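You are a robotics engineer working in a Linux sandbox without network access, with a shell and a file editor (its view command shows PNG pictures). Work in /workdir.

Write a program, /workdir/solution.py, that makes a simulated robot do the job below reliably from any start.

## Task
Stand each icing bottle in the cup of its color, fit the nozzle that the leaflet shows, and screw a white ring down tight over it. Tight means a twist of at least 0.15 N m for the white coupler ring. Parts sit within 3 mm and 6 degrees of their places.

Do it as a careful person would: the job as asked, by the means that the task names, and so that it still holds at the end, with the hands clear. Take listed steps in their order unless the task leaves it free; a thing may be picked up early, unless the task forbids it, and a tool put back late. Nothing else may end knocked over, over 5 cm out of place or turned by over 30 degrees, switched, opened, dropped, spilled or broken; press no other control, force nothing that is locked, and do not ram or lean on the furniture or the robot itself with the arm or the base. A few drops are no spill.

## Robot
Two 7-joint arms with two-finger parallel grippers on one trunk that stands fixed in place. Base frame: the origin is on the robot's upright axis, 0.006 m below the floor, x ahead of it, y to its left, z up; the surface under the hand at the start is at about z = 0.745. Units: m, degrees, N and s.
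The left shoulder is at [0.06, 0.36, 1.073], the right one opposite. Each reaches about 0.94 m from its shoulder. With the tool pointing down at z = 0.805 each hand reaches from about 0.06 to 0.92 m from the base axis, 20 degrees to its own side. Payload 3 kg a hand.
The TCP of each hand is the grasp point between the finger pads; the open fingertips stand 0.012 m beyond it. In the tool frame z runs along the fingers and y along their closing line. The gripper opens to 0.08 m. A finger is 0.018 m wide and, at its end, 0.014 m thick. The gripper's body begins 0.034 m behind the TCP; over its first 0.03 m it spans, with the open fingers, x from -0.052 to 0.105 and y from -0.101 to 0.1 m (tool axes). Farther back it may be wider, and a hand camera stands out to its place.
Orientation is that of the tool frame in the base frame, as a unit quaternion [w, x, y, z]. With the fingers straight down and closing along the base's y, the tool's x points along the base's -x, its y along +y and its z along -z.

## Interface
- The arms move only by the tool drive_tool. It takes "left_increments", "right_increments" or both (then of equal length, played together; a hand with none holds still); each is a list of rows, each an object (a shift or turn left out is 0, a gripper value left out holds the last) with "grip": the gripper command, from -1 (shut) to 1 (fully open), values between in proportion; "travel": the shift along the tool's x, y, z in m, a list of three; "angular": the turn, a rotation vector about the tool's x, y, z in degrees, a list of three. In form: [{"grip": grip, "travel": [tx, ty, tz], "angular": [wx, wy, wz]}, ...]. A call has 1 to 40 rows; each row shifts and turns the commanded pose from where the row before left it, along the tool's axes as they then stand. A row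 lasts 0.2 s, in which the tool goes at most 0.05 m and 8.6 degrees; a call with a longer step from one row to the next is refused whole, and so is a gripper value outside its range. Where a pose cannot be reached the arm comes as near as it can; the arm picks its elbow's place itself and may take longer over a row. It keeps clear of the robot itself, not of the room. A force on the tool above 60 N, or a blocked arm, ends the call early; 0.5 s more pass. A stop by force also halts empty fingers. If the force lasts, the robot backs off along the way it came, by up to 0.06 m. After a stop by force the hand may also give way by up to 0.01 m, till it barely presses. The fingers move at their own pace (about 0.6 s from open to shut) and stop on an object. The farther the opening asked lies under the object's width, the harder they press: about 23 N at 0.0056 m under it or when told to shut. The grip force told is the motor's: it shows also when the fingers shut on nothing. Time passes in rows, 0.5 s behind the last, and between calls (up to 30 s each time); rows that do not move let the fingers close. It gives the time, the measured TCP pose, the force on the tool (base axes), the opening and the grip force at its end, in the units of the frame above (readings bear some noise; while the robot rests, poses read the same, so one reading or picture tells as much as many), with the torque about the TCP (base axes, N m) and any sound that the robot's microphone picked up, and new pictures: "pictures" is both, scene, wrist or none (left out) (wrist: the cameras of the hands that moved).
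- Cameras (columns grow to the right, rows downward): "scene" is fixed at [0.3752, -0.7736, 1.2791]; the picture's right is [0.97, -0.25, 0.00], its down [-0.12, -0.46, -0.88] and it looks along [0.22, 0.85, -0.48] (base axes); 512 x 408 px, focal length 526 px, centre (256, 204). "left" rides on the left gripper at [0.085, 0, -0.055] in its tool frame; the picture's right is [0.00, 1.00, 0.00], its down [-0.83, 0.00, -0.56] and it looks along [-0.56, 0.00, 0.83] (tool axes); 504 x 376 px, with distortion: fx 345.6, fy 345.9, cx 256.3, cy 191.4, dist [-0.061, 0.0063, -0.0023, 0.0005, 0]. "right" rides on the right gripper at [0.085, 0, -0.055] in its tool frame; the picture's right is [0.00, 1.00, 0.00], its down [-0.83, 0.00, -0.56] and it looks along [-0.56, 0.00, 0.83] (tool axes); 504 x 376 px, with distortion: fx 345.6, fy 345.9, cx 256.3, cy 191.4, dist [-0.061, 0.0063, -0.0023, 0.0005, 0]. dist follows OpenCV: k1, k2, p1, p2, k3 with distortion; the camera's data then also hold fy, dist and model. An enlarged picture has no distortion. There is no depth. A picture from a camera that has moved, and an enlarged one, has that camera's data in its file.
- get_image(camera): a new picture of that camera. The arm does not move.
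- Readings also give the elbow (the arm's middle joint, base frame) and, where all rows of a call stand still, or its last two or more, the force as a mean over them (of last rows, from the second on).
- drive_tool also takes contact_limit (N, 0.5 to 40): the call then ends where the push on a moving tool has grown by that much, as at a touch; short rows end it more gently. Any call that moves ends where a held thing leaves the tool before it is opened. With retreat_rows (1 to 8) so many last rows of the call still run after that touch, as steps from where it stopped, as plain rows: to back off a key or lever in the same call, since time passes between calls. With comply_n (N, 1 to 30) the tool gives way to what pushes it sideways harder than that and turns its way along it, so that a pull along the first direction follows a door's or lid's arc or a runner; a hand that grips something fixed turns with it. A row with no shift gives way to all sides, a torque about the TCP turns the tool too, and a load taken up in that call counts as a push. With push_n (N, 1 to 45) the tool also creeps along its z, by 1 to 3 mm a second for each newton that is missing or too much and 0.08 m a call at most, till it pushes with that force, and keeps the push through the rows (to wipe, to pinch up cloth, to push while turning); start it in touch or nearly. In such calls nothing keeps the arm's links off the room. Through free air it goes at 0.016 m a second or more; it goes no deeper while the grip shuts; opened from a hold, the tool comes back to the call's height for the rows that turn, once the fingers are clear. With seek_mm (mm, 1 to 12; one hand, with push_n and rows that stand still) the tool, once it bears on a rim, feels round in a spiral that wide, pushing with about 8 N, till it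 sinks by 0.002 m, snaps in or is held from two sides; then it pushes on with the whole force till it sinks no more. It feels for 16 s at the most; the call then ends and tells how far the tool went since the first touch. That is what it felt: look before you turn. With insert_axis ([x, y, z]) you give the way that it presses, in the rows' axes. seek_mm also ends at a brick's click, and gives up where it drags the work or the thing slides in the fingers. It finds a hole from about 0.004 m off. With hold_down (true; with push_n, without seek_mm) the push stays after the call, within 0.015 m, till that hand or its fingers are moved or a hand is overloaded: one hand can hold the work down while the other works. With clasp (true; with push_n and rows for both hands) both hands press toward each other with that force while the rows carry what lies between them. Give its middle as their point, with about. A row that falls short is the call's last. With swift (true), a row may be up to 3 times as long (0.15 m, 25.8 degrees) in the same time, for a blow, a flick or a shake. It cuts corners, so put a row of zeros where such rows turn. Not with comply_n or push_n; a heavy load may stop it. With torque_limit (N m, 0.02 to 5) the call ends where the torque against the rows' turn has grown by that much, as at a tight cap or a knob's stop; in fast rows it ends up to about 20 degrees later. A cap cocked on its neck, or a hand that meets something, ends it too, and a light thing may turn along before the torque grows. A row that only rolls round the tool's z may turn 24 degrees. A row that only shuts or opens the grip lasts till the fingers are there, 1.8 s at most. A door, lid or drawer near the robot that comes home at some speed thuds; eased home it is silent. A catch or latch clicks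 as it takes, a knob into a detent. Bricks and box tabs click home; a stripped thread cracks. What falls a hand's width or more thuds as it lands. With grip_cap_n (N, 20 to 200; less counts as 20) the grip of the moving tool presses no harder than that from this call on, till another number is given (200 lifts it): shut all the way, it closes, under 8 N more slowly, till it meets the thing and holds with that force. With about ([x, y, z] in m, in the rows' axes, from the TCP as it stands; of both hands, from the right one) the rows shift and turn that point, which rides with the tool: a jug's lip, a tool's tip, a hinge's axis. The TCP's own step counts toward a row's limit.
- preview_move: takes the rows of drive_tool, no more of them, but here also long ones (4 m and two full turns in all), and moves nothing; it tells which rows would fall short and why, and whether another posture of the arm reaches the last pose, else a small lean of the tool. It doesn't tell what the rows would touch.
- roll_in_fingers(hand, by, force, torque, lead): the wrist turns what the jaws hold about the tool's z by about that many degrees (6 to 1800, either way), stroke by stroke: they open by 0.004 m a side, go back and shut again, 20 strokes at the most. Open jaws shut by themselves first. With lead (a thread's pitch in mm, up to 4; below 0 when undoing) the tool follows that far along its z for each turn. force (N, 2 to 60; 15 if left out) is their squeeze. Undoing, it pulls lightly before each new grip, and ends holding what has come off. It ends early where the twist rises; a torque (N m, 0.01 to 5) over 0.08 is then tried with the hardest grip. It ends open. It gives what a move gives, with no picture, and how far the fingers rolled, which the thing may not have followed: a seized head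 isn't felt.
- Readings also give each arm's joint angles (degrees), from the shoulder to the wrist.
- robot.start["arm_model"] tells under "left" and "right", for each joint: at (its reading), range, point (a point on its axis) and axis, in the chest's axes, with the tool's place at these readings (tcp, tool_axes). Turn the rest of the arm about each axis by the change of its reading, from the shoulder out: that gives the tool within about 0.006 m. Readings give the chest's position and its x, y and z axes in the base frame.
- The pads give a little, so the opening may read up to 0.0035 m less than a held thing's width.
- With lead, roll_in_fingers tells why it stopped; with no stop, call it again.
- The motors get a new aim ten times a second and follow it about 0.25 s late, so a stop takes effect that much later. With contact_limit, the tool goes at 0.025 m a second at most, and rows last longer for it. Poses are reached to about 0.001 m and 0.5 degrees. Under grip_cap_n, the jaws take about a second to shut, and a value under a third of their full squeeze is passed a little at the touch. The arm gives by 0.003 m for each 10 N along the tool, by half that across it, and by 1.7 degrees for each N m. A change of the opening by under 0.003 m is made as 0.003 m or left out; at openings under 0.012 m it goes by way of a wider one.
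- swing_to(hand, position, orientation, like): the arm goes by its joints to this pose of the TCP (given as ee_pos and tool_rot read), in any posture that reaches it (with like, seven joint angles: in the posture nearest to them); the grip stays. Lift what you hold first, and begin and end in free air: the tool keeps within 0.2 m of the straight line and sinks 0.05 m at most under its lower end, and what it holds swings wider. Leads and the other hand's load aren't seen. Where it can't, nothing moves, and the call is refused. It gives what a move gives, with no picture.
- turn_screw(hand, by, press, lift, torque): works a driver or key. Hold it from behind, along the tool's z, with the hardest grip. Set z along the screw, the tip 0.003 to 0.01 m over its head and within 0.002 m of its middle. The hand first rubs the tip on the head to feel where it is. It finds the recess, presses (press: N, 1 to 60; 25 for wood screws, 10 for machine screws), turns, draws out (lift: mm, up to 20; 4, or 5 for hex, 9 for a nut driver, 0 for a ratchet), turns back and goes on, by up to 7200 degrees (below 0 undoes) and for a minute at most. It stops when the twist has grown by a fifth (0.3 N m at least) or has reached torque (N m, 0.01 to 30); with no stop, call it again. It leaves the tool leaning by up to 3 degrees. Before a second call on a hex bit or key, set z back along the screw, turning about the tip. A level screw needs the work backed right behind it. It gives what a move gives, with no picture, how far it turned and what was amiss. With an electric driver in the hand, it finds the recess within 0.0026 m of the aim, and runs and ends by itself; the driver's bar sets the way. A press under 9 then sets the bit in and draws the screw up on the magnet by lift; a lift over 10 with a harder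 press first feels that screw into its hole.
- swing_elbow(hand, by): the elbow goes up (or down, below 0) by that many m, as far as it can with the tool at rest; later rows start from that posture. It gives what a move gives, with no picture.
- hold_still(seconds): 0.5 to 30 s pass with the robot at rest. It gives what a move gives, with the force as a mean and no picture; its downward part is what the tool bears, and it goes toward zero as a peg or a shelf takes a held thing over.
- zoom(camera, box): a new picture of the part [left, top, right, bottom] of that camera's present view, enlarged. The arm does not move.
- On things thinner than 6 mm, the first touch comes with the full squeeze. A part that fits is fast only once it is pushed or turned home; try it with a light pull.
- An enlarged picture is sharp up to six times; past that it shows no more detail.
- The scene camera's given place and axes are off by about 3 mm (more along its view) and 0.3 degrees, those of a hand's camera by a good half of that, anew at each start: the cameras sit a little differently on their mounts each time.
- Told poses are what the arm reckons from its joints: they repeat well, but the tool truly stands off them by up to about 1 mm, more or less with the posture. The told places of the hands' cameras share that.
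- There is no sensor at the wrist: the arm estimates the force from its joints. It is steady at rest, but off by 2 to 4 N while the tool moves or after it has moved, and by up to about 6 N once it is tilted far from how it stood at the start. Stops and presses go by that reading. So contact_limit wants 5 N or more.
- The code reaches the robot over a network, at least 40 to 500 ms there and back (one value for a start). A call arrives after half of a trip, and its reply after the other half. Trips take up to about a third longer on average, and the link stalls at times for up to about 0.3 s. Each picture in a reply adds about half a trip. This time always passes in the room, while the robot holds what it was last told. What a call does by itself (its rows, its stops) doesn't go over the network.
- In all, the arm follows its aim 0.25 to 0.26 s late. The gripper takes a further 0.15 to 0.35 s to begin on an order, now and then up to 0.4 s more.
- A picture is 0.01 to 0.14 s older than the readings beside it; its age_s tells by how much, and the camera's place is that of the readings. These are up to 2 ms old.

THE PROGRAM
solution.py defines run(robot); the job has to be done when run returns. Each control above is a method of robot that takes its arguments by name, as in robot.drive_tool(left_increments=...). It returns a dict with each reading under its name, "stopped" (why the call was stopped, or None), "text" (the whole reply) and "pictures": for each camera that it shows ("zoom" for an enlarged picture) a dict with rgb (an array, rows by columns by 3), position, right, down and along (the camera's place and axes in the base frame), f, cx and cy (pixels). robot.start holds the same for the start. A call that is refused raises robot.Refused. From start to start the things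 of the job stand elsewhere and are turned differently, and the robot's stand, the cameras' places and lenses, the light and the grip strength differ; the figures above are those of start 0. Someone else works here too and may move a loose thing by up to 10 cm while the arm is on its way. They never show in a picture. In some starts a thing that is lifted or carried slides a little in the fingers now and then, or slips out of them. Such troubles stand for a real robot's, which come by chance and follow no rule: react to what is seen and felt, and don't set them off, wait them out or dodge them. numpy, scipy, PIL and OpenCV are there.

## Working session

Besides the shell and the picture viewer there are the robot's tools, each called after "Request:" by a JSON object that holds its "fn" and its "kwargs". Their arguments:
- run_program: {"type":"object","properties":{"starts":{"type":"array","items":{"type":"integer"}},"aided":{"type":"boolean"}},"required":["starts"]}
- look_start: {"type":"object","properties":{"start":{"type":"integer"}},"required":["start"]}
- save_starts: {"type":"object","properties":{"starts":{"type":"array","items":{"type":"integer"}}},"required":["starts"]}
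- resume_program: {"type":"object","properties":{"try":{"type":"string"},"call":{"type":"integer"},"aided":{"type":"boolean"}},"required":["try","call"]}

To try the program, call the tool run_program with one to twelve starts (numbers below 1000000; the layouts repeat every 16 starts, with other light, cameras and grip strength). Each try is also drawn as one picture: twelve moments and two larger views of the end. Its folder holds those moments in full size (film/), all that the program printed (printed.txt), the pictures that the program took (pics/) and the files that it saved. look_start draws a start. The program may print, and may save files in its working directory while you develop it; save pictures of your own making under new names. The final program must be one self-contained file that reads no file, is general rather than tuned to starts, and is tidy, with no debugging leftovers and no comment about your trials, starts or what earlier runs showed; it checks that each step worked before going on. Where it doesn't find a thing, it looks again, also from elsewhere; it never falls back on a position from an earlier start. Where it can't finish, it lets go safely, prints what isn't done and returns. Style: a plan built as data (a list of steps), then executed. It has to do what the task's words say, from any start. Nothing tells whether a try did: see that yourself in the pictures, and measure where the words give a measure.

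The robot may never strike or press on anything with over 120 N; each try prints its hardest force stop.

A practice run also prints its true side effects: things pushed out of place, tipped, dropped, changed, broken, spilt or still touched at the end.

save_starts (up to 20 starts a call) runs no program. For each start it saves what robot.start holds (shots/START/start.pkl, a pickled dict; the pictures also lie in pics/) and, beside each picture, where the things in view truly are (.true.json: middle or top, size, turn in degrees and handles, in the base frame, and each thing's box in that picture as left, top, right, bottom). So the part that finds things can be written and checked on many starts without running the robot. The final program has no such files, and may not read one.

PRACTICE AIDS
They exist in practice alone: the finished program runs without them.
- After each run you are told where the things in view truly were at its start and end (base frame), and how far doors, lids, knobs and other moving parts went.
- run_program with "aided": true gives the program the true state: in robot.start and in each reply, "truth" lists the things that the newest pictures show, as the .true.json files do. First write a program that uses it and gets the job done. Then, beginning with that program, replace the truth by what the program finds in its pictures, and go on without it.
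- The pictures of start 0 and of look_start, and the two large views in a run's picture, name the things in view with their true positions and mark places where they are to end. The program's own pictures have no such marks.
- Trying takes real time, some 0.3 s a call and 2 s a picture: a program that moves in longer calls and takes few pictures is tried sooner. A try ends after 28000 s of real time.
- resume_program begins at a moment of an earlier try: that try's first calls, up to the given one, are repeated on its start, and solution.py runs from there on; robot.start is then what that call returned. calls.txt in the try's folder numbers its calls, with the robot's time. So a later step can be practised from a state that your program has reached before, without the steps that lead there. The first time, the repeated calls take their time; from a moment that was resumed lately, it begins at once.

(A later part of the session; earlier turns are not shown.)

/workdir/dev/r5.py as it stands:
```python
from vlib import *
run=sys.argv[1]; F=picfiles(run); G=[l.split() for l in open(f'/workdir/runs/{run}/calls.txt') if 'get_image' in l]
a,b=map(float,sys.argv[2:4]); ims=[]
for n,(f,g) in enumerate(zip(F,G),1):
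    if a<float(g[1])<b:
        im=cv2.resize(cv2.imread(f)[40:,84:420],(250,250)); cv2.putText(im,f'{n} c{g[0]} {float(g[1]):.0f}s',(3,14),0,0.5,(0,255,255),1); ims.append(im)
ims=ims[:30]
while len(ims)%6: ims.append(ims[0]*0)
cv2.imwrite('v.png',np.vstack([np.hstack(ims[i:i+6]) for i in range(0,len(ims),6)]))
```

View /workdir/dev/v.png

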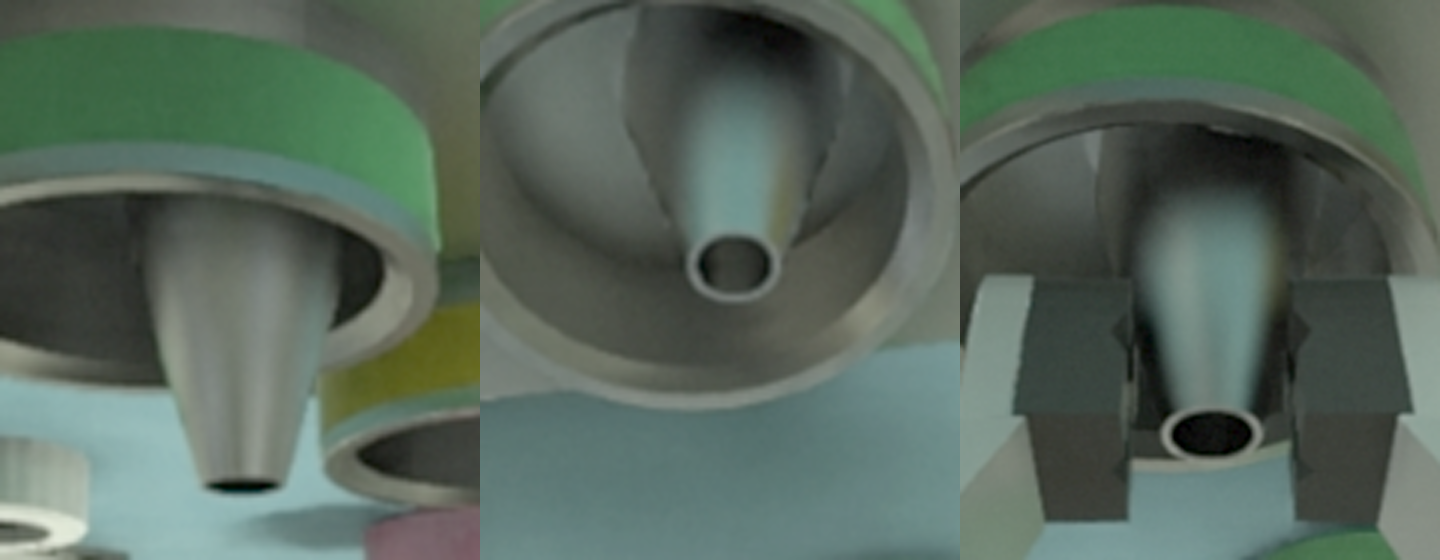

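```bash
cd /workdir; cat > dev/ev.sh <<'E'
#!/bin/bash
# ev.sh RUN from to [pattern to drop]
grep -v "    drive\|    hold\|    swing\|    pic\|  turn z\|  has\|LEADS\|  SAY .*: " /workdir/runs/$1/log.txt | grep -v "${4:-zzzz}" | sed 's/  */ /g; s/; the commanded.*//' | awk -v a=$2 -v b=$3 '$1>=a && $1<=b' | cut -d' ' -f1-3,5- | cut -c1-140
E
chmod +x dev/ev.sh; dev/ev.sh 048_start227 0 1100 "seen.*\(cup\|pink\|yellow\|gold\|silver\)" | awk '/fit bottle green/{f=1} f' | head -110
```

```text
 102 134.8 == fit bottle green
 107 143.2 seen 33 green bottle [742.9 -59.5 785.6] t0 m0.83 err[-0.1 0.5 -1.4]/0 d [ 0.1 0.1 -0.7]
 107 143.2 seen 33 white ring [ 751.6 -191.4 751.1] t0 m0.70 err[-0.4 0.6 -0.9]/0 d [-2.2 1.6 0.6]
 107 143.2 PICK green bottle right cost 0.09 pitch 0 lean 0 twist 54 open 76 at [742.9 -59.5 797.8] tilt 0
 118 160.8 inhand0 green bottle m0.86 d [-0.4 -3.2] size 0.983 true off [ 0.3 -0.7 -1.3] tilt 0
 118 160.8 PUT right cost 0.06 pitch 0 lean 0 twist 29 open 76 at [ 612.9 -218.7 801.7] tilt 0
 122 166.8 inhand1 green bottle m0.64 d [-0.5 2.7] size 1.025 true off [ 0.7 -1. 3.6] tilt 2
 122 166.8 SLID
 122 166.8 PUT right cost 3.02 pitch 0 lean 0 twist 22 open 76 at [ 503.6 -304.2 797.7] tilt 0
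 130 176.3 lower 4.5 aim [ 0.2 -0.9] end [0.1 0. 4.5]
 137 184.6 seen 38 green bottle [ 503.1 -304. 787. ] t0 m0.81 err[ 0.1 -0. -0. ]/0 d [-1.2 -0.1 -3.8]
 137 184.6 == fit bottle green
 141 190.4 seen 40 green bottle [ 503.3 -304.2 786.8] t0 m0.84 err[ 0.3 -0.2 -0.2]/0 d [ 0.2 -0.1 -0.2]
 141 190.4 PICK green bottle right cost 0.06 pitch 0 lean 0 twist 52 open 76 at [ 503.3 -304.2 799. ] tilt 0
 152 202.4 inhand0 green bottle m0.87 d [ 0.1 -2.2] size 0.982 true off [0.3 0.1 0.3] tilt 0
 152 202.4 PUT right cost 0.06 pitch 0 lean 0 twist 29 open 76 at [ 613.8 -218.2 801.8] tilt 0
 155 204.8 inhand1 green bottle m0.86 d [ 0. -0.1] size 0.997 true off [0.2 0.7 0.2] tilt 0
 159 210.9 lower 0.5 aim [-1.3 -0.3] end [ 0.2 -0.1 0.5]
 166 219.2 seen 45 green bottle [ 613.5 -219. 791.4] t0 m0.81 err[-0.5 -0. 0.4]/0 d [-0.2 0.1 0.6]
 166 219.2 == fit nozzle pink
 174 228.2 PICK gold nozzle right cost 1.25 pitch 0 lean 0 twist 18 open 52 at [ 521.4 -212.8 759.3] tilt 0
 183 239.3 inhand0 gold nozzle m0.76 d [0. 0.8] size 0.987 true off [-0.2 -0.1 0.9] tilt 0
 183 239.3 PUT right cost 1.21 pitch 0 lean 0 twist 14 open 52 at [620.1 -48.1 838.3] tilt 0
 186 242.2 inhand1 gold nozzle m0.75 d [-0. -0.1] size 1.008 true off [0. 0.6 1.6] tilt 0
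 192 249.5 lower 1.9 aim [ 0. -0.5] end [0.6 0.1 1.9]
 198 257.0 == fit nozzle yellow
 206 269.0 seen 54 white ring [ 570.7 -543.6 753. ] t0 m0.76 err[-0.3 0.4 1. ]/0 d [-1.3 1.4 1. ]
 206 269.0 seen 54 white ring [ 613.1 -365.3 752.8] t0 m0.76 err[ 0.1 -1.3 0.8]/0 d [-1.9 -0. 2.4]
 206 269.0 PICK silver nozzle right cost 1.17 pitch 0 lean 0 twist 36 open 52 at [ 572.6 -443.3 759.7] tilt 0
 216 280.2 inhand0 silver nozzle m0.75 d [ 0. -0.] size 0.989 true off [ 0.5 -0.2 1.3] tilt 0
 216 280.2 PUT right cost 1.17 pitch 0 lean 0 twist 37 open 52 at [ 616.4 -133.4 838.9] tilt 0
 219 283.5 inhand1 silver nozzle m0.74 d [-0.1 0.5] size 1.004 true off [ 0.5 -0.4 1.2] tilt 0
 223 288.8 lower 2.1 aim [ 1.2 -1.4] end [-0.3 0.1 2.1]
 229 296.1 seen 59 green bottle [ 613. -218.6 790.7] t0 m0.78 err[-1. 0.4 -0.3]/0 d [-0.5 0.5 -0.7]
 229 296.1 == fit nozzle green
 236 307.0 seen 61 blue nozzle [ 824.5 -473. 767.5] t0 m0.72 err[-0.5 -0. 2.5]/0 d [-2.4 1.8 4. ]
 236 307.0 PICK blue nozzle right cost 2.08 pitch 0 lean 0 twist 37 open 52 at [ 824.5 -473. 761.2] tilt 0
 248 320.3 inhand0 blue nozzle m0.79 d [-0. 1.4] size 1.029 true off [0.2 0.4 3.2] tilt 0
 248 320.3 PUT right cost 1.27 pitch 0 lean 0 twist 29 open 52 at [ 612.8 -218.7 839. ] tilt 0
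 251 323.4 inhand1 blue nozzle m0.76 d [-0.1 0.2] size 0.996 true off [ 0.6 -0.2 3. ] tilt 0
 257 330.7 lower 2.8 aim [1.9 0.6] end [0.1 0.7 2.8]
 263 338.1 seen 66 green bottle [ 612.9 -219.2 791.9] t0 m0.78 err[-0.1 -0.2 0.9]/0 d [-0.1 -0.7 1.2]
 263 338.1 seen 66 blue nozzle [ 612.3 -219.2 847.4] t0 m0.72 err[-0.7 -0.2 1.4]/0 d [-1. -1. -1.1]
 263 338.1 == fit ring pink
 267 344.2 seen 68 white ring [ 752. -192.1 752.6] t0 m0.77 err[-0. -0.1 0.6]/0 d [ 0.3 -0.7 1.5]
 267 344.2 PICK white ring right cost 0.61 pitch 0 lean 0 twist 59 open 68 at [ 752. -192.1 762.6] tilt 0
 277 356.1 inhand0 white ring m0.71 d [0. 0.3] size 0.988 true off [-0. -0.5 1. ] tilt 0
 277 356.1 PUT right cost 0.71 pitch 0 lean 0 twist 59 open 68 at [620.7 -48.7 841.1] tilt 0
 280 359.0 inhand1 white ring m0.68 d [-0.1 -0.8] size 0.993 true off [ 0.3 -0.4 1.3] tilt 0
 288 370.1 lower 2.6 aim [ 0.8 -0.3] end [-0.4 0.3 2.6]
 294 377.7 seen 73 white ring [620.7 -49.4 833.9] t0 m0.79 err[ 0.7 -0.4 0.9]/0 d [-0. -0.8 -0.4]
 294 377.7 == tighten pink
 441 564.4 TWIST 0.46
 447 572.0 seen 75 white ring [620.5 -48.1 823.6] t0 m0.78 err[-0.5 0.9 0.6]/0 d [-0.1 1.2 0.6]
 447 572.0 SAY the ring on the pink bottle took 0.46 N m
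 447 572.0 == fit ring yellow
 451 580.2 seen 77 white ring [ 613.3 -364.6 752.4] t0 m0.75 err[ 0.3 -0.6 0.4]/0 d [ 0.3 0.8 -0.4]
 451 580.2 PICK white ring right cost 0.70 pitch 0 lean 0 twist 45 open 68 at [ 613.3 -364.6 762.4] tilt 0
 460 591.1 inhand0 white ring m0.69 d [0.1 0.1] size 0.990 true off [0.6 0.1 0.9] tilt 0
 460 591.1 PUT right cost 0.82 pitch 0 lean 0 twist 37 open 68 at [ 617.3 -133.9 841. ] tilt 0
 464 595.2 inhand1 white ring m0.65 d [-0.1 -0.3] size 0.997 true off [-0.1 0.1 1.3] tilt 0
 470 604.2 lower 2.2 aim [ 0.7 -1.1] end [0.1 0.3 2.2]
 476 612.3 seen 82 green bottle [ 613.8 -218.4 792.2] t0 m0.75 err[0.8 0.6 1.2]/0 d [0.9 0.8 0.2]
 476 612.3 seen 82 blue nozzle [ 612.9 -218.2 848.8] t0 m0.70 err[-0.1 0.8 2.8]/0 d [0.6 1. 1.4]
 476 612.3 seen 82 white ring [620.6 -49.8 823.9] t0 m0.77 err[-0.4 -0.8 0.9]/0 d [ 0.1 -1.7 0.3]
 476 612.3 seen 82 white ring [ 617. -135. 834.5] t0 m0.79 err[-0. -0. 1.5]/0 d [-0.8 -1.1 0.6]
 476 612.3 == tighten yellow
 606 783.5 TWIST 0.45
 612 791.0 seen 84 white ring [ 617.7 -134.7 823.5] t0 m0.77 err[-0.3 -0.7 0.5]/0 d [0.7 0.3 0.4]
 612 791.0 SAY the ring on the yellow bottle took 0.45 N m
 612 791.0 == fit ring green
 616 799.0 seen 86 white ring [ 570.7 -544.4 752.6] t0 m0.77 err[-0.3 -0.4 0.6]/0 d [ 0. -0.8 -0.3]
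 616 799.0 PICK white ring right cost 0.93 pitch 0 lean 0 twist 55 open 68 at [ 570.7 -544.4 762.6] tilt 0
 630 815.8 inhand0 white ring m0.72 d [-0. 2.] size 1.006 true off [0.2 0.3 1. ] tilt 0
 630 815.8 PUT right cost 0.96 pitch 0 lean 0 twist 59 open 68 at [ 613.9 -218.4 841.8] tilt 0
 634 820.3 inhand1 white ring m0.67 d [ 0.1 -2.1] size 0.985 true off [ 0.7 -0.6 0.9] tilt 0
 634 820.3 SLID
 634 820.3 PUT right cost 3.01 pitch 0 lean 0 twist 63 open 68 at [ 500.1 -216. 760.9] tilt 0
 645 836.6 lower 1.5 aim [0. 1.2] end [ 0.4 -0.3 1.5]
 652 844.8 LOST 91 white ring [ 500.4 -216.3 752.6] t0 m0.00 err[ -0.6 -21.3 0.6]/0
 652 844.8 NEW 91 white ring [ 501. -196. 752.5] t0 m0.75 err[-0. -1. 0.5]/0
 652 844.8 == fit ring green
 656 850.7 seen 93 white ring [ 501.2 -195.8 752.9] t0 m0.77 err[ 0.2 -0.8 0.9]/0 d [0.3 0.2 0.4]
 656 850.7 PICK white ring right cost 0.94 pitch 0 lean 0 twist 65 open 68 at [ 501.2 -195.8 762.9] tilt 0
 665 861.1 inhand0 white ring m0.70 d [0. 0.3] size 0.988 true off [ 0.2 -0.3 1.3] tilt 0
 665 861.1 PUT right cost 0.99 pitch 0 lean 0 twist 59 open 68 at [ 612.8 -218.4 841.7] tilt 0
 668 864.4 inhand1 white ring m0.69 d [ 0. -0.3] size 0.999 true off [0. 0.2 1.3] tilt 0
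 672 871.2 lower 2.3 aim [ 1.1 -0.4] end [-0.1 0.3 2.3]
 678 879.5 LOST 98 green bottle [ 613.8 -218.4 792.2] t0 m0.75 err[-0.2 -3.4 -1.8]/7
 678 879.5 LOST 98 blue nozzle [ 612.9 -218.2 848.8] t0 m0.70 err[ -1.1 -10.2 0.8]/7
 678 879.5 LOST 98 white ring [ 614. -218.4 834.3] t0 m0.00 err[-0. -8.4 -1.7]/7
 678 879.5 seen 98 white ring [ 618.2 -135. 823.7] t0 m0.79 err[ 0.2 -1. 0.7]/0 d [ 0.5 -0.3 0.2]
 678 879.5 == fit bottle green
 678 879.5 == search ['green']
 684 896.0 seen 101 white ring [ 617.1 -134.5 822.7] t0 m0.67 err[-0.9 -0.5 -0.3]/0 d [-1.1 0.5 -1. ]
 690 920.8 LOST 103 white ring [ 792.2 -327.1 764.4] t118 m0.60 err[ 178.2 -117.1 -71.6]/7
 690 920.8 == survey
 720 960.6 table 0.7431 scale 1.001 [array([-0.1, -1.7, -1.8]), array([-1.7, 0.1, -0.8])]
 732 1009.9 LOST 120 green bottle [ 612.5 -209.4 791.2] t9 m0.59 err[-1.5 5.6 -2.8]/7
 732 1009.9 seen 120 white ring [ 617.8 -134.8 823.1] t0 m0.65 err[-0.2 -0.8 0.1]/0 d [ 0.7 -0.4 0.4]
 736 1027.4 LOST 122 white ring [ 804.6 -128.6 757.7] t123 m0.43 err[186.6 5.4 -65.3]/0
 744 1042.0 LOST 124 white ring [ 792.9 -164.1 764.8] t135 m0.36 err[174.9 -30.1 -58.2]/0
 751 1056.7 seen 127 white ring [620.8 -48.5 823.1] t0 m0.75 err[-0.2 0.5 0.1]/0 d [ 0.2 1.3 -0.8]
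 751 1056.7 seen 127 white ring [ 617.6 -134.1 823.1] t0 m0.74 err[-0.4 -0.1 0.1]/0 d [-0.2 0.7 -0. ]
 756 1076.5 LOST 129 green bottle [ 602.8 -218.7 780.5] t69 m0.37 err[-11.2 -3.7 -13.5]/7
 762 1093.4 seen 132 white ring [620.4 -48.8 823. ] t0 m0.70 err[-0.6 0.2 -0. ]/0 d [-0.5 -0.3 -0.1]
 762 1093.4 seen 132 white ring [ 617. -134.5 822.6] t0 m0.76 err[-1. -0.5 -0.4]/0 d [-0.6 -0.3 -0.4]
 766 1115.3 LOST 134 white ring [812.1 -45.3 774. ] t147 m0.52 err[191.1 3.7 -49. ]/0
 773 1126.6 LOST 136 white ring [ 691.4 -289.3 761.5] t83 m0.45 err[ 77.4 -79.3 -74.5]/7
 780 1143.5 seen 139 white ring [620.4 -47.8 822.6] t0 m0.63 err[-0.6 1.2 -0.4]/0 d [-0. 1. -0.4]
```

```bash
cd /workdir; cat > dev/raw.sh <<'E'
#!/bin/bash
awk -v a=$2 -v b=$3 '$1>=a && $1<=b' /workdir/runs/$1/log.txt | sed 's/  */ /g; s/ j \[.*\] ey [-0-9.]*//; s/stops so far[^|]*|\?//; s/; the commanded.*//' | cut -d' ' -f1-3,5- | cut -c1-170
E
chmod +x dev/raw.sh; dev/raw.sh 048_start227 628 650; echo; dev/raw.sh 048_start227 663 677; cd dev; python r5.py 048_start227 790 900
```

```text
 628 813.9 hold_ r 0 [0.5707, -0.5449, 0.7624] F [-1.9, 0.8, 0.0] Tz 0.16 w 0.0678 g 0.1 
 629 815.8 drive r 1 [0.5709, -0.5445, 0.7624] F [-1.4, 0.2, -0.2] Tz 0.15 w 0.041 g 20.7 
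 630 815.8 pic 88
 630 815.8 inhand0 white ring m0.72 d [-0. 2.] size 1.006 true off [0.2 0.3 1. ] tilt 0
 630 815.8 PUT right cost 0.96 pitch 0 lean 0 twist 59 open 68 at [ 613.9 -218.4 841.8] tilt 0
 631 817.1 swing r 0 [0.5711, -0.5448, 0.7626] F [-1.2, 0.8, -1.6] Tz 0.09 w 0.041 g 20.5 
 632 818.3 drive r 3 [0.5715, -0.5441, 0.8881] F [-1.3, 0.8, -0.4] Tz -0.01 w 0.041 g 20.0 
 633 820.3 drive r 7 [0.6129, -0.2188, 0.9072] F [-1.9, 0.0, -0.2] Tz 0.16 w 0.041 g 19.6 
 634 820.3 pic 89
 634 820.3 inhand1 white ring m0.67 d [ 0.1 -2.1] size 0.985 true off [ 0.7 -0.6 0.9] tilt 0
 634 820.3 SLID
 634 820.3 PUT right cost 3.01 pitch 0 lean 0 twist 63 open 68 at [ 500.1 -216. 760.9] tilt 0
 635 821.7 drive r 3 [0.5002, -0.2165, 0.9077] F [0.2, 0.8, -0.6] Tz 0.13 w 0.041 g 20.0 
 636 827.3 drive r 25 cl [0.5001, -0.2172, 0.7827] F [-1.2, 0.5, 0.1] Tz 0.3 w 0.041 g 20.7 
 637 828.0 drive r 1 [0.5, -0.2157, 0.7826] F [-1.7, 1.0, 0.5] Tz 0.17 w 0.041 g 20.7 
 638 829.4 drive r 4 cl [0.5001, -0.2163, 0.7651] F [-1.2, 0.7, 1.1] Tz 0.18 w 0.041 g 20.4 
 639 830.6 hold_ r 0 [0.5004, -0.2164, 0.7654] F [-0.8, 0.9, 1.3] Tz 0.18 w 0.041 g 21.0 
 640 831.4 drive r 1 [0.4996, -0.2158, 0.7654] F [-1.3, 0.3, 0.2] Tz 0.18 w 0.041 g 20.4 
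 641 832.6 hold_ r 0 [0.4996, -0.2159, 0.7654] F [-1.2, 0.3, 0.2] Tz 0.17 w 0.041 g 20.6 
 642 833.4 drive r 1 [0.4999, -0.2156, 0.7641] F [-1.3, 0.4, 0.3] Tz 0.12 w 0.041 g 20.6 
 643 834.6 hold_ r 0 [0.4999, -0.2156, 0.7643] F [-1.4, 0.4, 0.3] Tz 0.12 w 0.041 g 20.3 
 644 835.4 drive r 1 [0.5004, -0.2161, 0.7653] F [-2.0, 0.1, -0.4] Tz 0.12 w 0.041 g 21.0 
 645 836.6 drive r 5 cl [0.5005, -0.2163, 0.7624] F [-1.6, 0.5, 1.4] Tz -0.04 w 0.041 g 20.6 !! stopped in row 3 (right hand): the force on the tool changed by as much as
 645 836.6 lower 1.5 aim [0. 1.2] end [ 0.4 -0.3 1.5]
 646 837.7 drive r 1 [0.5005, -0.2163, 0.7624] F [-1.3, 0.7, 0.8] Tz 0.01 w 0.0682 g 0.0 
 647 838.9 drive r 3 [0.5002, -0.2162, 0.8173] F [-1.0, 0.6, -0.2] Tz -0.11 w 0.0682 g 0.1 
 648 839.7 drive r 1 [0.5007, -0.2164, 0.8631] F [-0.6, 0.7, -1.3] Tz -0.1 w 0.0682 g 0.1 
 649 840.5 drive r 1 [0.462, -0.2156, 0.8776] F [-1.5, 0.8, 0.5] Tz -0.05 w 0.0682 g 0.1 
 650 840.5 pic 90

 663 859.0 hold_ r 0 [0.5003, -0.1958, 0.7626] F [-1.7, -0.2, 0.8] Tz 0.08 w 0.0682 g 0.1 
 664 861.1 drive r 1 [0.5003, -0.1958, 0.7626] F [-1.7, -0.2, 0.8] Tz 0.09 w 0.041 g 20.4 
 665 861.1 pic 95
 665 861.1 inhand0 white ring m0.70 d [0. 0.3] size 0.988 true off [ 0.2 -0.3 1.3] tilt 0
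 665 861.1 PUT right cost 0.99 pitch 0 lean 0 twist 59 open 68 at [ 612.8 -218.4 841.7] tilt 0
 666 862.5 drive r 3 [0.5, -0.1964, 0.9027] F [-0.8, 1.3, -1.1] Tz -0.04 w 0.041 g 20.6 
 667 864.4 drive r 3 [0.6118, -0.2183, 0.9084] F [-1.6, 1.5, -0.5] Tz -0.01 w 0.041 g 20.5 
 668 864.4 pic 96
 668 864.4 inhand1 white ring m0.69 d [ 0. -0.3] size 0.999 true off [0. 0.2 1.3] tilt 0
 669 865.3 drive r 1 [0.6131, -0.2189, 0.9088] F [-1.3, 1.0, -0.2] Tz 0.01 w 0.041 g 20.5 
 670 867.6 drive r 9 cl [0.6135, -0.2187, 0.8659] F [-1.3, 1.8, 0.5] Tz 0.11 w 0.041 g 20.6 
 671 868.9 hold_ r 0 [0.6134, -0.2187, 0.8661] F [-1.4, 1.8, 0.5] Tz 0.11 w 0.041 g 21.0 
 672 871.2 drive r 11 cl [0.613, -0.2184, 0.844] F [-1.7, 0.2, 0.8] Tz 0.14 w 0.041 g 20.5 !! stopped in row 9 (right hand): the force on the tool changed by as much as w
 672 871.2 lower 2.3 aim [ 1.1 -0.4] end [-0.1 0.3 2.3]
 673 872.4 drive r 1 [0.6131, -0.2182, 0.844] F [-2.1, 0.2, 0.3] Tz -0.06 w 0.0678 g 0.1 
 674 874.3 drive r 3 [0.6135, -0.2182, 0.8991] F [-2.0, -1.1, -1.3] Tz -0.04 w 0.0678 g 0.1 
 675 875.2 drive r 1 [0.5986, -0.2182, 0.9257] F [-2.2, -0.1, -0.3] Tz 0.11 w 0.0678 g 0.0 
 676 875.2 pic 97
 677 879.5 drive r 18 [0.6266, -0.2267, 0.9256] F [-1.4, 1.2, 0.5] Tz 0.07 w 0.0678 g 0.1 
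```

View /workdir/dev/v.png

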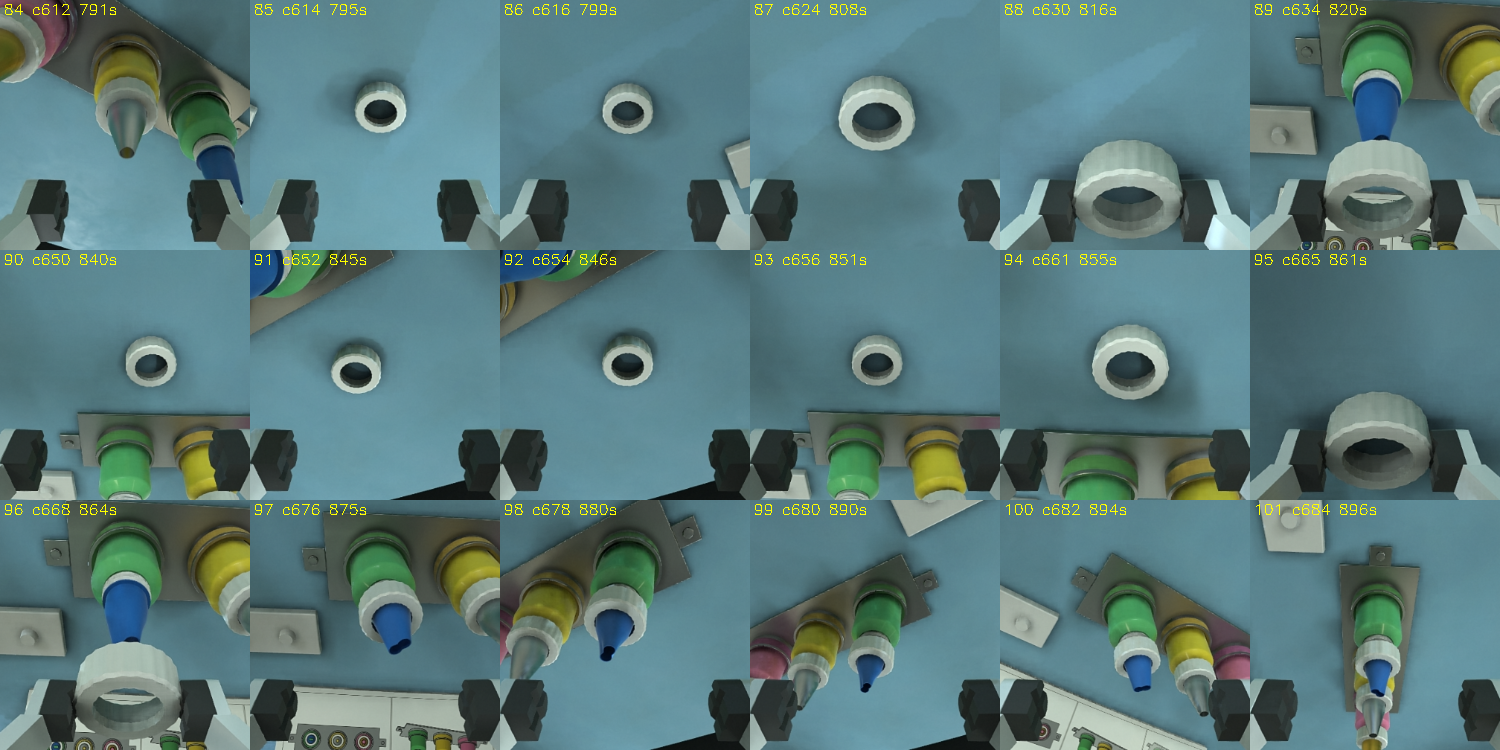

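```bash
cd /workdir; dev/ev.sh 048_start230 0 1400 "seen.*\(cup\|pink\|yellow\|gold\|silver\)\|inhand\| lower " | awk '/fit ring yellow/{f=1} f' | head -70; dev/ev.sh 048_start230 0 600 | grep "SETBACK\|LOST\|NEW" | head
```

```text
 528 763.9 == fit ring yellow
 534 773.3 seen 97 white ring [609. -93.1 749.9] t0 m0.75 err[ 1. -0.1 0.9]/0 d [ 0.6 -0.6 1. ]
 534 773.3 PICK white ring left cost 0.87 pitch 0 lean 0 twist -85 open 71 at [609. -93.1 759.3] tilt 0
 545 788.0 PUT left cost 0.92 pitch 0 lean 0 twist -84 open 71 at [661.1 93.7 844.2] tilt 0
 558 807.3 seen 102 green bottle [684.1 5.7 792.5] t0 m0.70 err[1.1 0.7 1.5]/0 d [1.2 0.2 1.4]
 558 807.3 seen 102 blue nozzle [683.9 5.8 851.4] t0 m0.74 err[ 0.9 -0.2 1.4]/0 d [ 0.5 -0.1 0.7]
 558 807.3 seen 102 white ring [637.8 180.5 825.7] t0 m0.76 err[ 0.8 -1.5 0.7]/0 d [ 0.1 -1.2 0.2]
 558 807.3 seen 102 white ring [660.6 93.8 834.4] t0 m0.77 err[ 0.6 -0.2 1.4]/0 d [-0.7 -0.4 0.1]
 558 807.3 == tighten yellow
 680 981.9 TWIST 0.33
 686 990.0 seen 104 blue nozzle [684. 5.7 851.2] t0 m0.72 err[ 1. -0.3 1.2]/0 d [ 0. -0.1 -0.2]
 686 990.0 seen 104 white ring [659.9 92.7 825.3] t0 m0.77 err[ 0.9 -0.3 0.3]/0 d [-0.7 -1. -0.3]
 686 990.0 SAY the ring on the yellow bottle took 0.33 N m
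 686 990.0 == fit ring green
 693 1005.6 seen 106 white ring [ 602.2 -272.1 748.7] t0 m0.75 err[ 0.2 -0.1 -0.3]/0 d [-0.5 -0.4 -0.1]
 693 1005.6 PICK white ring right cost 0.95 pitch 0 lean 0 twist -96 open 71 at [ 602.2 -272.1 762.1] tilt 0
 704 1019.3 PUT right cost 0.31 pitch 0 lean 0 twist -90 open 71 at [684.6 5.5 848. ] tilt 0
 720 1042.5 seen 111 blue nozzle [682.3 5.1 850.5] t0 m0.49 err[ 0.3 -0.9 0.5]/0 d [-1.7 -0.6 -0.7]
 720 1042.5 seen 111 white ring [659. 92.5 824.2] t0 m0.76 err[-0. -0.5 -0.8]/0 d [-0.9 -0.2 -1.1]
 720 1042.5 seen 111 white ring [681.3 5.8 833.1] t0 m0.77 err[ 0.3 -0.2 0.1]/0 d [-2.6 0.7 -0.5]
 720 1042.5 == fit ring green
 724 1048.5 seen 113 blue nozzle [682.3 5.1 850.5] t0 m0.50 err[ 0.3 -0.9 0.5]/0 d [ 0. 0. -0.1]
 724 1048.5 seen 113 white ring [659.1 92.5 824.2] t0 m0.75 err[ 0.1 -0.5 -0.8]/0 d [ 0.2 -0. -0. ]
 724 1048.5 seen 113 white ring [681.3 5.8 833.2] t0 m0.77 err[ 0.3 -0.2 0.2]/0 d [ 0.1 -0. 0.1]
 724 1048.5 PICK white ring right cost 1.32 pitch 0 lean 0 twist -75 open 71 at [681.3 5.8 846.7] tilt 0
 732 1059.7 PUT right cost 0.25 pitch 0 lean 0 twist -75 open 71 at [683.8 5.9 848.4] tilt 0
 736 1062.8 PUT right cost 3.24 pitch 0 lean 0 twist 20 open 71 at [572.2 -3.7 761.8] tilt 0
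 740 1072.5 PUT right cost 3.00 pitch 0 lean 0 twist 20 open 71 at [572.2 -3.7 761.8] tilt 0
 744 1076.8 PUT right cost 3.00 pitch 0 lean 0 twist 20 open 71 at [572.2 -3.7 761.8] tilt 0
 748 1081.0 SETBACK the white ring does not go down
 748 1081.0 == recover
 749 1083.7 PUT right cost 3.00 pitch 0 lean 0 twist 20 open 71 at [572.2 -3.7 761.8] tilt 0
 753 1087.8 PUT right cost 3.00 pitch 0 lean 0 twist 20 open 71 at [572.2 -3.7 761.8] tilt 0
 757 1092.2 PUT right cost 3.00 pitch 0 lean 0 twist 20 open 71 at [572.2 -3.7 761.8] tilt 0
 761 1096.5 PUT right cost 3.00 pitch 0 lean 0 twist 20 open 71 at [572.2 -3.7 761.8] tilt 0
 765 1100.8 SETBACK the white ring does not go down
 768 1104.5 == fit ring green
 772 1109.9 LOST 118 white ring [571.9 -4.4 829.1] t0 m0.00 err[0.9 2.6 0.1]/0
 772 1109.9 == fit ring green
 772 1109.9 == search ['white']
 778 1122.7 seen 121 white ring [659. 93.2 823.9] t0 m0.69 err[ 0. 0.2 -1.1]/0 d [-0.1 0.7 -0.3]
 778 1122.7 SETBACK no camera can get a view of the place
 782 1134.8 LOST 123 white ring [877.3 -22.2 769.9] t43 m0.44 err[ 218.3 -115.2 -55.1]/0
 782 1134.8 == survey
 817 1180.9 table 0.7398 scale 1.067 [array([-3.7, -0.2, 3.8]), array([-0.8, -0.3, 0.1])]
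 832 1213.5 LOST 140 green bottle [684.1 5.7 792.5] t0 m0.70 err[113.1 12.7 5.5]/0
 832 1213.5 LOST 140 blue nozzle [682.3 5.1 850.5] t0 m0.50 err[111.3 12.1 5.5]/0
 832 1213.5 LOST 140 white ring [708.7 51.9 792.7] t92 m0.51 err[ 49.7 -41.1 -32.3]/0
 832 1213.5 seen 140 white ring [659.4 93.1 824. ] t0 m0.77 err[ 0.4 0.1 -1. ]/0 d [ 0.3 -0.1 0.1]
 832 1213.5 NEW 140 white ring [861.5 99.5 770.3] t47 m0.65 err[202.5 6.5 -54.7]/0
 836 1229.0 LOST 142 white ring [861.5 99.5 770.3] t47 m0.65 err[202.5 6.5 -54.7]/0
 844 1250.4 seen 145 white ring [638.1 181.7 825.4] t0 m0.68 err[ 1.1 -0.3 0.4]/0 d [ 0.4 1.2 -0.3]
 844 1250.4 seen 145 white ring [660.2 93.5 825.2] t0 m0.63 err[1.2 0.5 0.2]/0 d [0.9 0.4 1.2]
 848 1276.9 LOST 147 green bottle [569.3 -14.8 782.4] t2 m0.63 err[-1.7 -7.8 -4.6]/0
 855 1295.9 LOST 149 white ring [836.1 195.5 768. ] t45 m0.45 err[199.1 13.5 -57. ]/0
 860 1307.8 LOST 151 white ring [ 784.5 -107.7 763.5] t102 m0.38 err[ 125.5 -200.7 -61.5]/0
 866 1330.1 seen 154 white ring [637.6 181. 825.2] t0 m0.74 err[ 0.6 -1. 0.2]/0 d [-0.5 -0.7 -0.2]
 866 1330.1 seen 154 white ring [659.9 92.6 824.9] t0 m0.74 err[ 0.9 -0.4 -0.1]/0 d [-0.3 -0.9 -0.3]
 871 1358.8 LOST 156 green bottle [511.8 -13.8 779. ] t134 m0.48 err[-60.2 -7.8 -8. ]/0
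 878 1372.7 LOST 158 white ring [367.3 -56.1 763.7] t150 m0.52 err[-204.7 -50.1 -65.3]/0
 884 1385.0 seen 161 white ring [660.2 92.6 825.4] t0 m0.78 err[ 1.2 -0.4 0.4]/0 d [ 0.3 -0.1 0.4]
 890 1418.3 LOST 163 white ring [ 824.2 -220.6 749.5] t147 m0.46 err[ 252.2 -214.6 -79.5]/0
 908 1477.0 LOST 170 white ring [ 838.7 -116.7 774.9] t88 m0.46 err[ 179.7 -209.7 -50.1]/0
 915 1497.3 LOST 172 white ring [ 839.5 -133.9 767.8] t84 m0.46 err[ 180.5 -226.9 -57.2]/0
 923 1528.1 LOST 176 white ring [769.6 -89.4 765.1] t82 m0.43 err[ 110.6 -182.4 -59.9]/0
 930 1544.4 LOST 178 white ring [ 795.4 -179.1 760.6] t104 m0.43 err[ 223.4 -173.1 -68.4]/0
 937 1563.2 LOST 180 white ring [869.5 72.3 768.5] t46 m0.42 err[210.5 -20.7 -56.5]/0
 937 1563.2 == survey
 970 1607.2 table 0.7398 scale 1.067 [array([-3.7, -0.2, 3.8]), array([-0.8, -0.3, 0.1])]
 970 1607.2 SETBACK no white part is to be seen
 244 357.6 LOST 59 gold nozzle [524.1 147.8 761.4] t0 m0.00 err[-10.9 -2.2 -1.6]/0
 244 357.6 NEW 59 gold nozzle [535.4 149.6 762.7] t0 m0.66 err[ 0.4 -0.4 -0.3]/0
```

```bash
cd /workdir; cat runs/03[124]*/log.txt runs/048*/log.txt | grep -c "  lower "; for L in runs/03[124]*/log.txt runs/048*/log.txt; do awk -v r=$(echo $L | cut -d/ -f2) '/  PUT /{put=$0} /  LOST .* m0.00/{print r, $1, $6,$7,$8,$9,$10,$11,$12,$13,$14,$15,$16,$17,$18, "| PUT", substr(put, index(put,"pitch"))}' $L; done | sed 's/  */ /g' | cut -c1-200
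```

```text
544
034_start145 235 yellow bottle [532.1 -0.1 791.4] t0 m0.00 err[ 0.1 0.9 11.4]/0 | PUT pitch 0 lean 0 twist 22 open 76 at [531.9 -0.2 791.1] tilt 0
034_start161 229 silver nozzle [ 588.5 -288.6 762.3] t27 m0.00 err[ 0.5 15.4 4.3]/0 | PUT pitch 85 lean 58 twist 117 open 52 at [ 586. -295.6 761.7] tilt 27
034_start170 93 gold nozzle [551.8 -95.6 765.6] t27 m0.00 err[14.8 -7.6 5.6]/0 | PUT pitch 60 lean 33 twist 126 open 52 at [545.4 -92.2 762.6] tilt 27
034_start171 190 gold nozzle [559.9 31.9 761.5] t0 m0.00 err[ -1.1 116.9 -2.5]/0 | PUT pitch 0 lean 0 twist -63 open 52 at [559.8 32.1 757.3] tilt 0
034_start177 227 silver nozzle [ 575.5 -295.3 762.4] t27 m0.00 err[ 2.5 12.7 4.4]/0 | PUT pitch 85 lean 58 twist 116 open 52 at [ 574. -303.6 762.6] tilt 27
048_start215 397 blue nozzle [ 532.1 -236.7 762.3] t26 m0.00 err[ 1.1 29.3 5.3]/0 | PUT pitch 48 lean 21 twist -45 open 54 at [ 532. -242.9 758.1] tilt 27
048_start218 198 green bottle [524.3 -80.2 783.5] t0 m0.00 err[14.3 -4.2 1.5]/0 | PUT pitch 0 lean 0 twist 91 open 76 at [524.3 -80.1 793.7] tilt 0
048_start227 652 white ring [ 500.4 -216.3 752.6] t0 m0.00 err[ -0.6 -21.3 0.6]/0 | PUT pitch 0 lean 0 twist 63 open 68 at [ 500.1 -216. 760.9] tilt 0
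048_start227 678 white ring [ 614. -218.4 834.3] t0 m0.00 err[-0. -8.4 -1.7]/7 | PUT pitch 0 lean 0 twist 59 open 68 at [ 612.8 -218.4 841.7] tilt 0
048_start227 893 blue nozzle [ 560. -335.9 767.9] t90 m0.00 err[ 8. -2.9 9.9]/111 | PUT pitch 120 lean 30 twist -95 open 46 at [ 556.4 -332.4 764.6] tilt 90
048_start227 959 white ring [ 587.7 -400.2 762.6] t35 m0.00 err[-2.3 7.8 10.6]/0 | PUT pitch 85 lean 50 twist 100 open 68 at [ 588.7 -402.6 769.4] tilt 35
048_start227 1198 white ring [ 499.8 -216.5 752.5] t0 m0.00 err[ 7.8 23.5 0.5]/0 | PUT pitch 0 lean 0 twist 93 open 68 at [ 500.1 -216. 760.9] tilt 0
048_start227 1225 blue nozzle [ 496.2 -312.5 770.1] t27 m0.00 err[-5.8 24.5 5.1]/0 | PUT pitch 60 lean 33 twist -62 open 52 at [ 496. -319.8 767.5] tilt 27
048_start227 1282 white ring [ 614.2 -218.7 834.3] t0 m0.00 err[-5.8 -5.7 -1.7]/7 | PUT pitch 0 lean 0 twist -76 open 68 at [ 614.1 -219.9 841.6] tilt 0
048_start230 244 gold nozzle [524.1 147.8 761.4] t0 m0.00 err[-10.9 -2.2 -1.6]/0 | PUT pitch 0 lean 0 twist -40 open 54 at [523.9 148.1 755.2] tilt 0
048_start230 772 white ring [571.9 -4.4 829.1] t0 m0.00 err[0.9 2.6 0.1]/0 | PUT pitch 0 lean 0 twist 20 open 71 at [572.2 -3.7 761.8] tilt 0
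048_start234 80 gold nozzle [ 616.3 -235.6 764.2] t27 m0.00 err[-1.7 30.4 4.2]/0 | PUT pitch 60 lean 33 twist -52 open 52 at [ 616. -243.5 762.5] tilt 27
```

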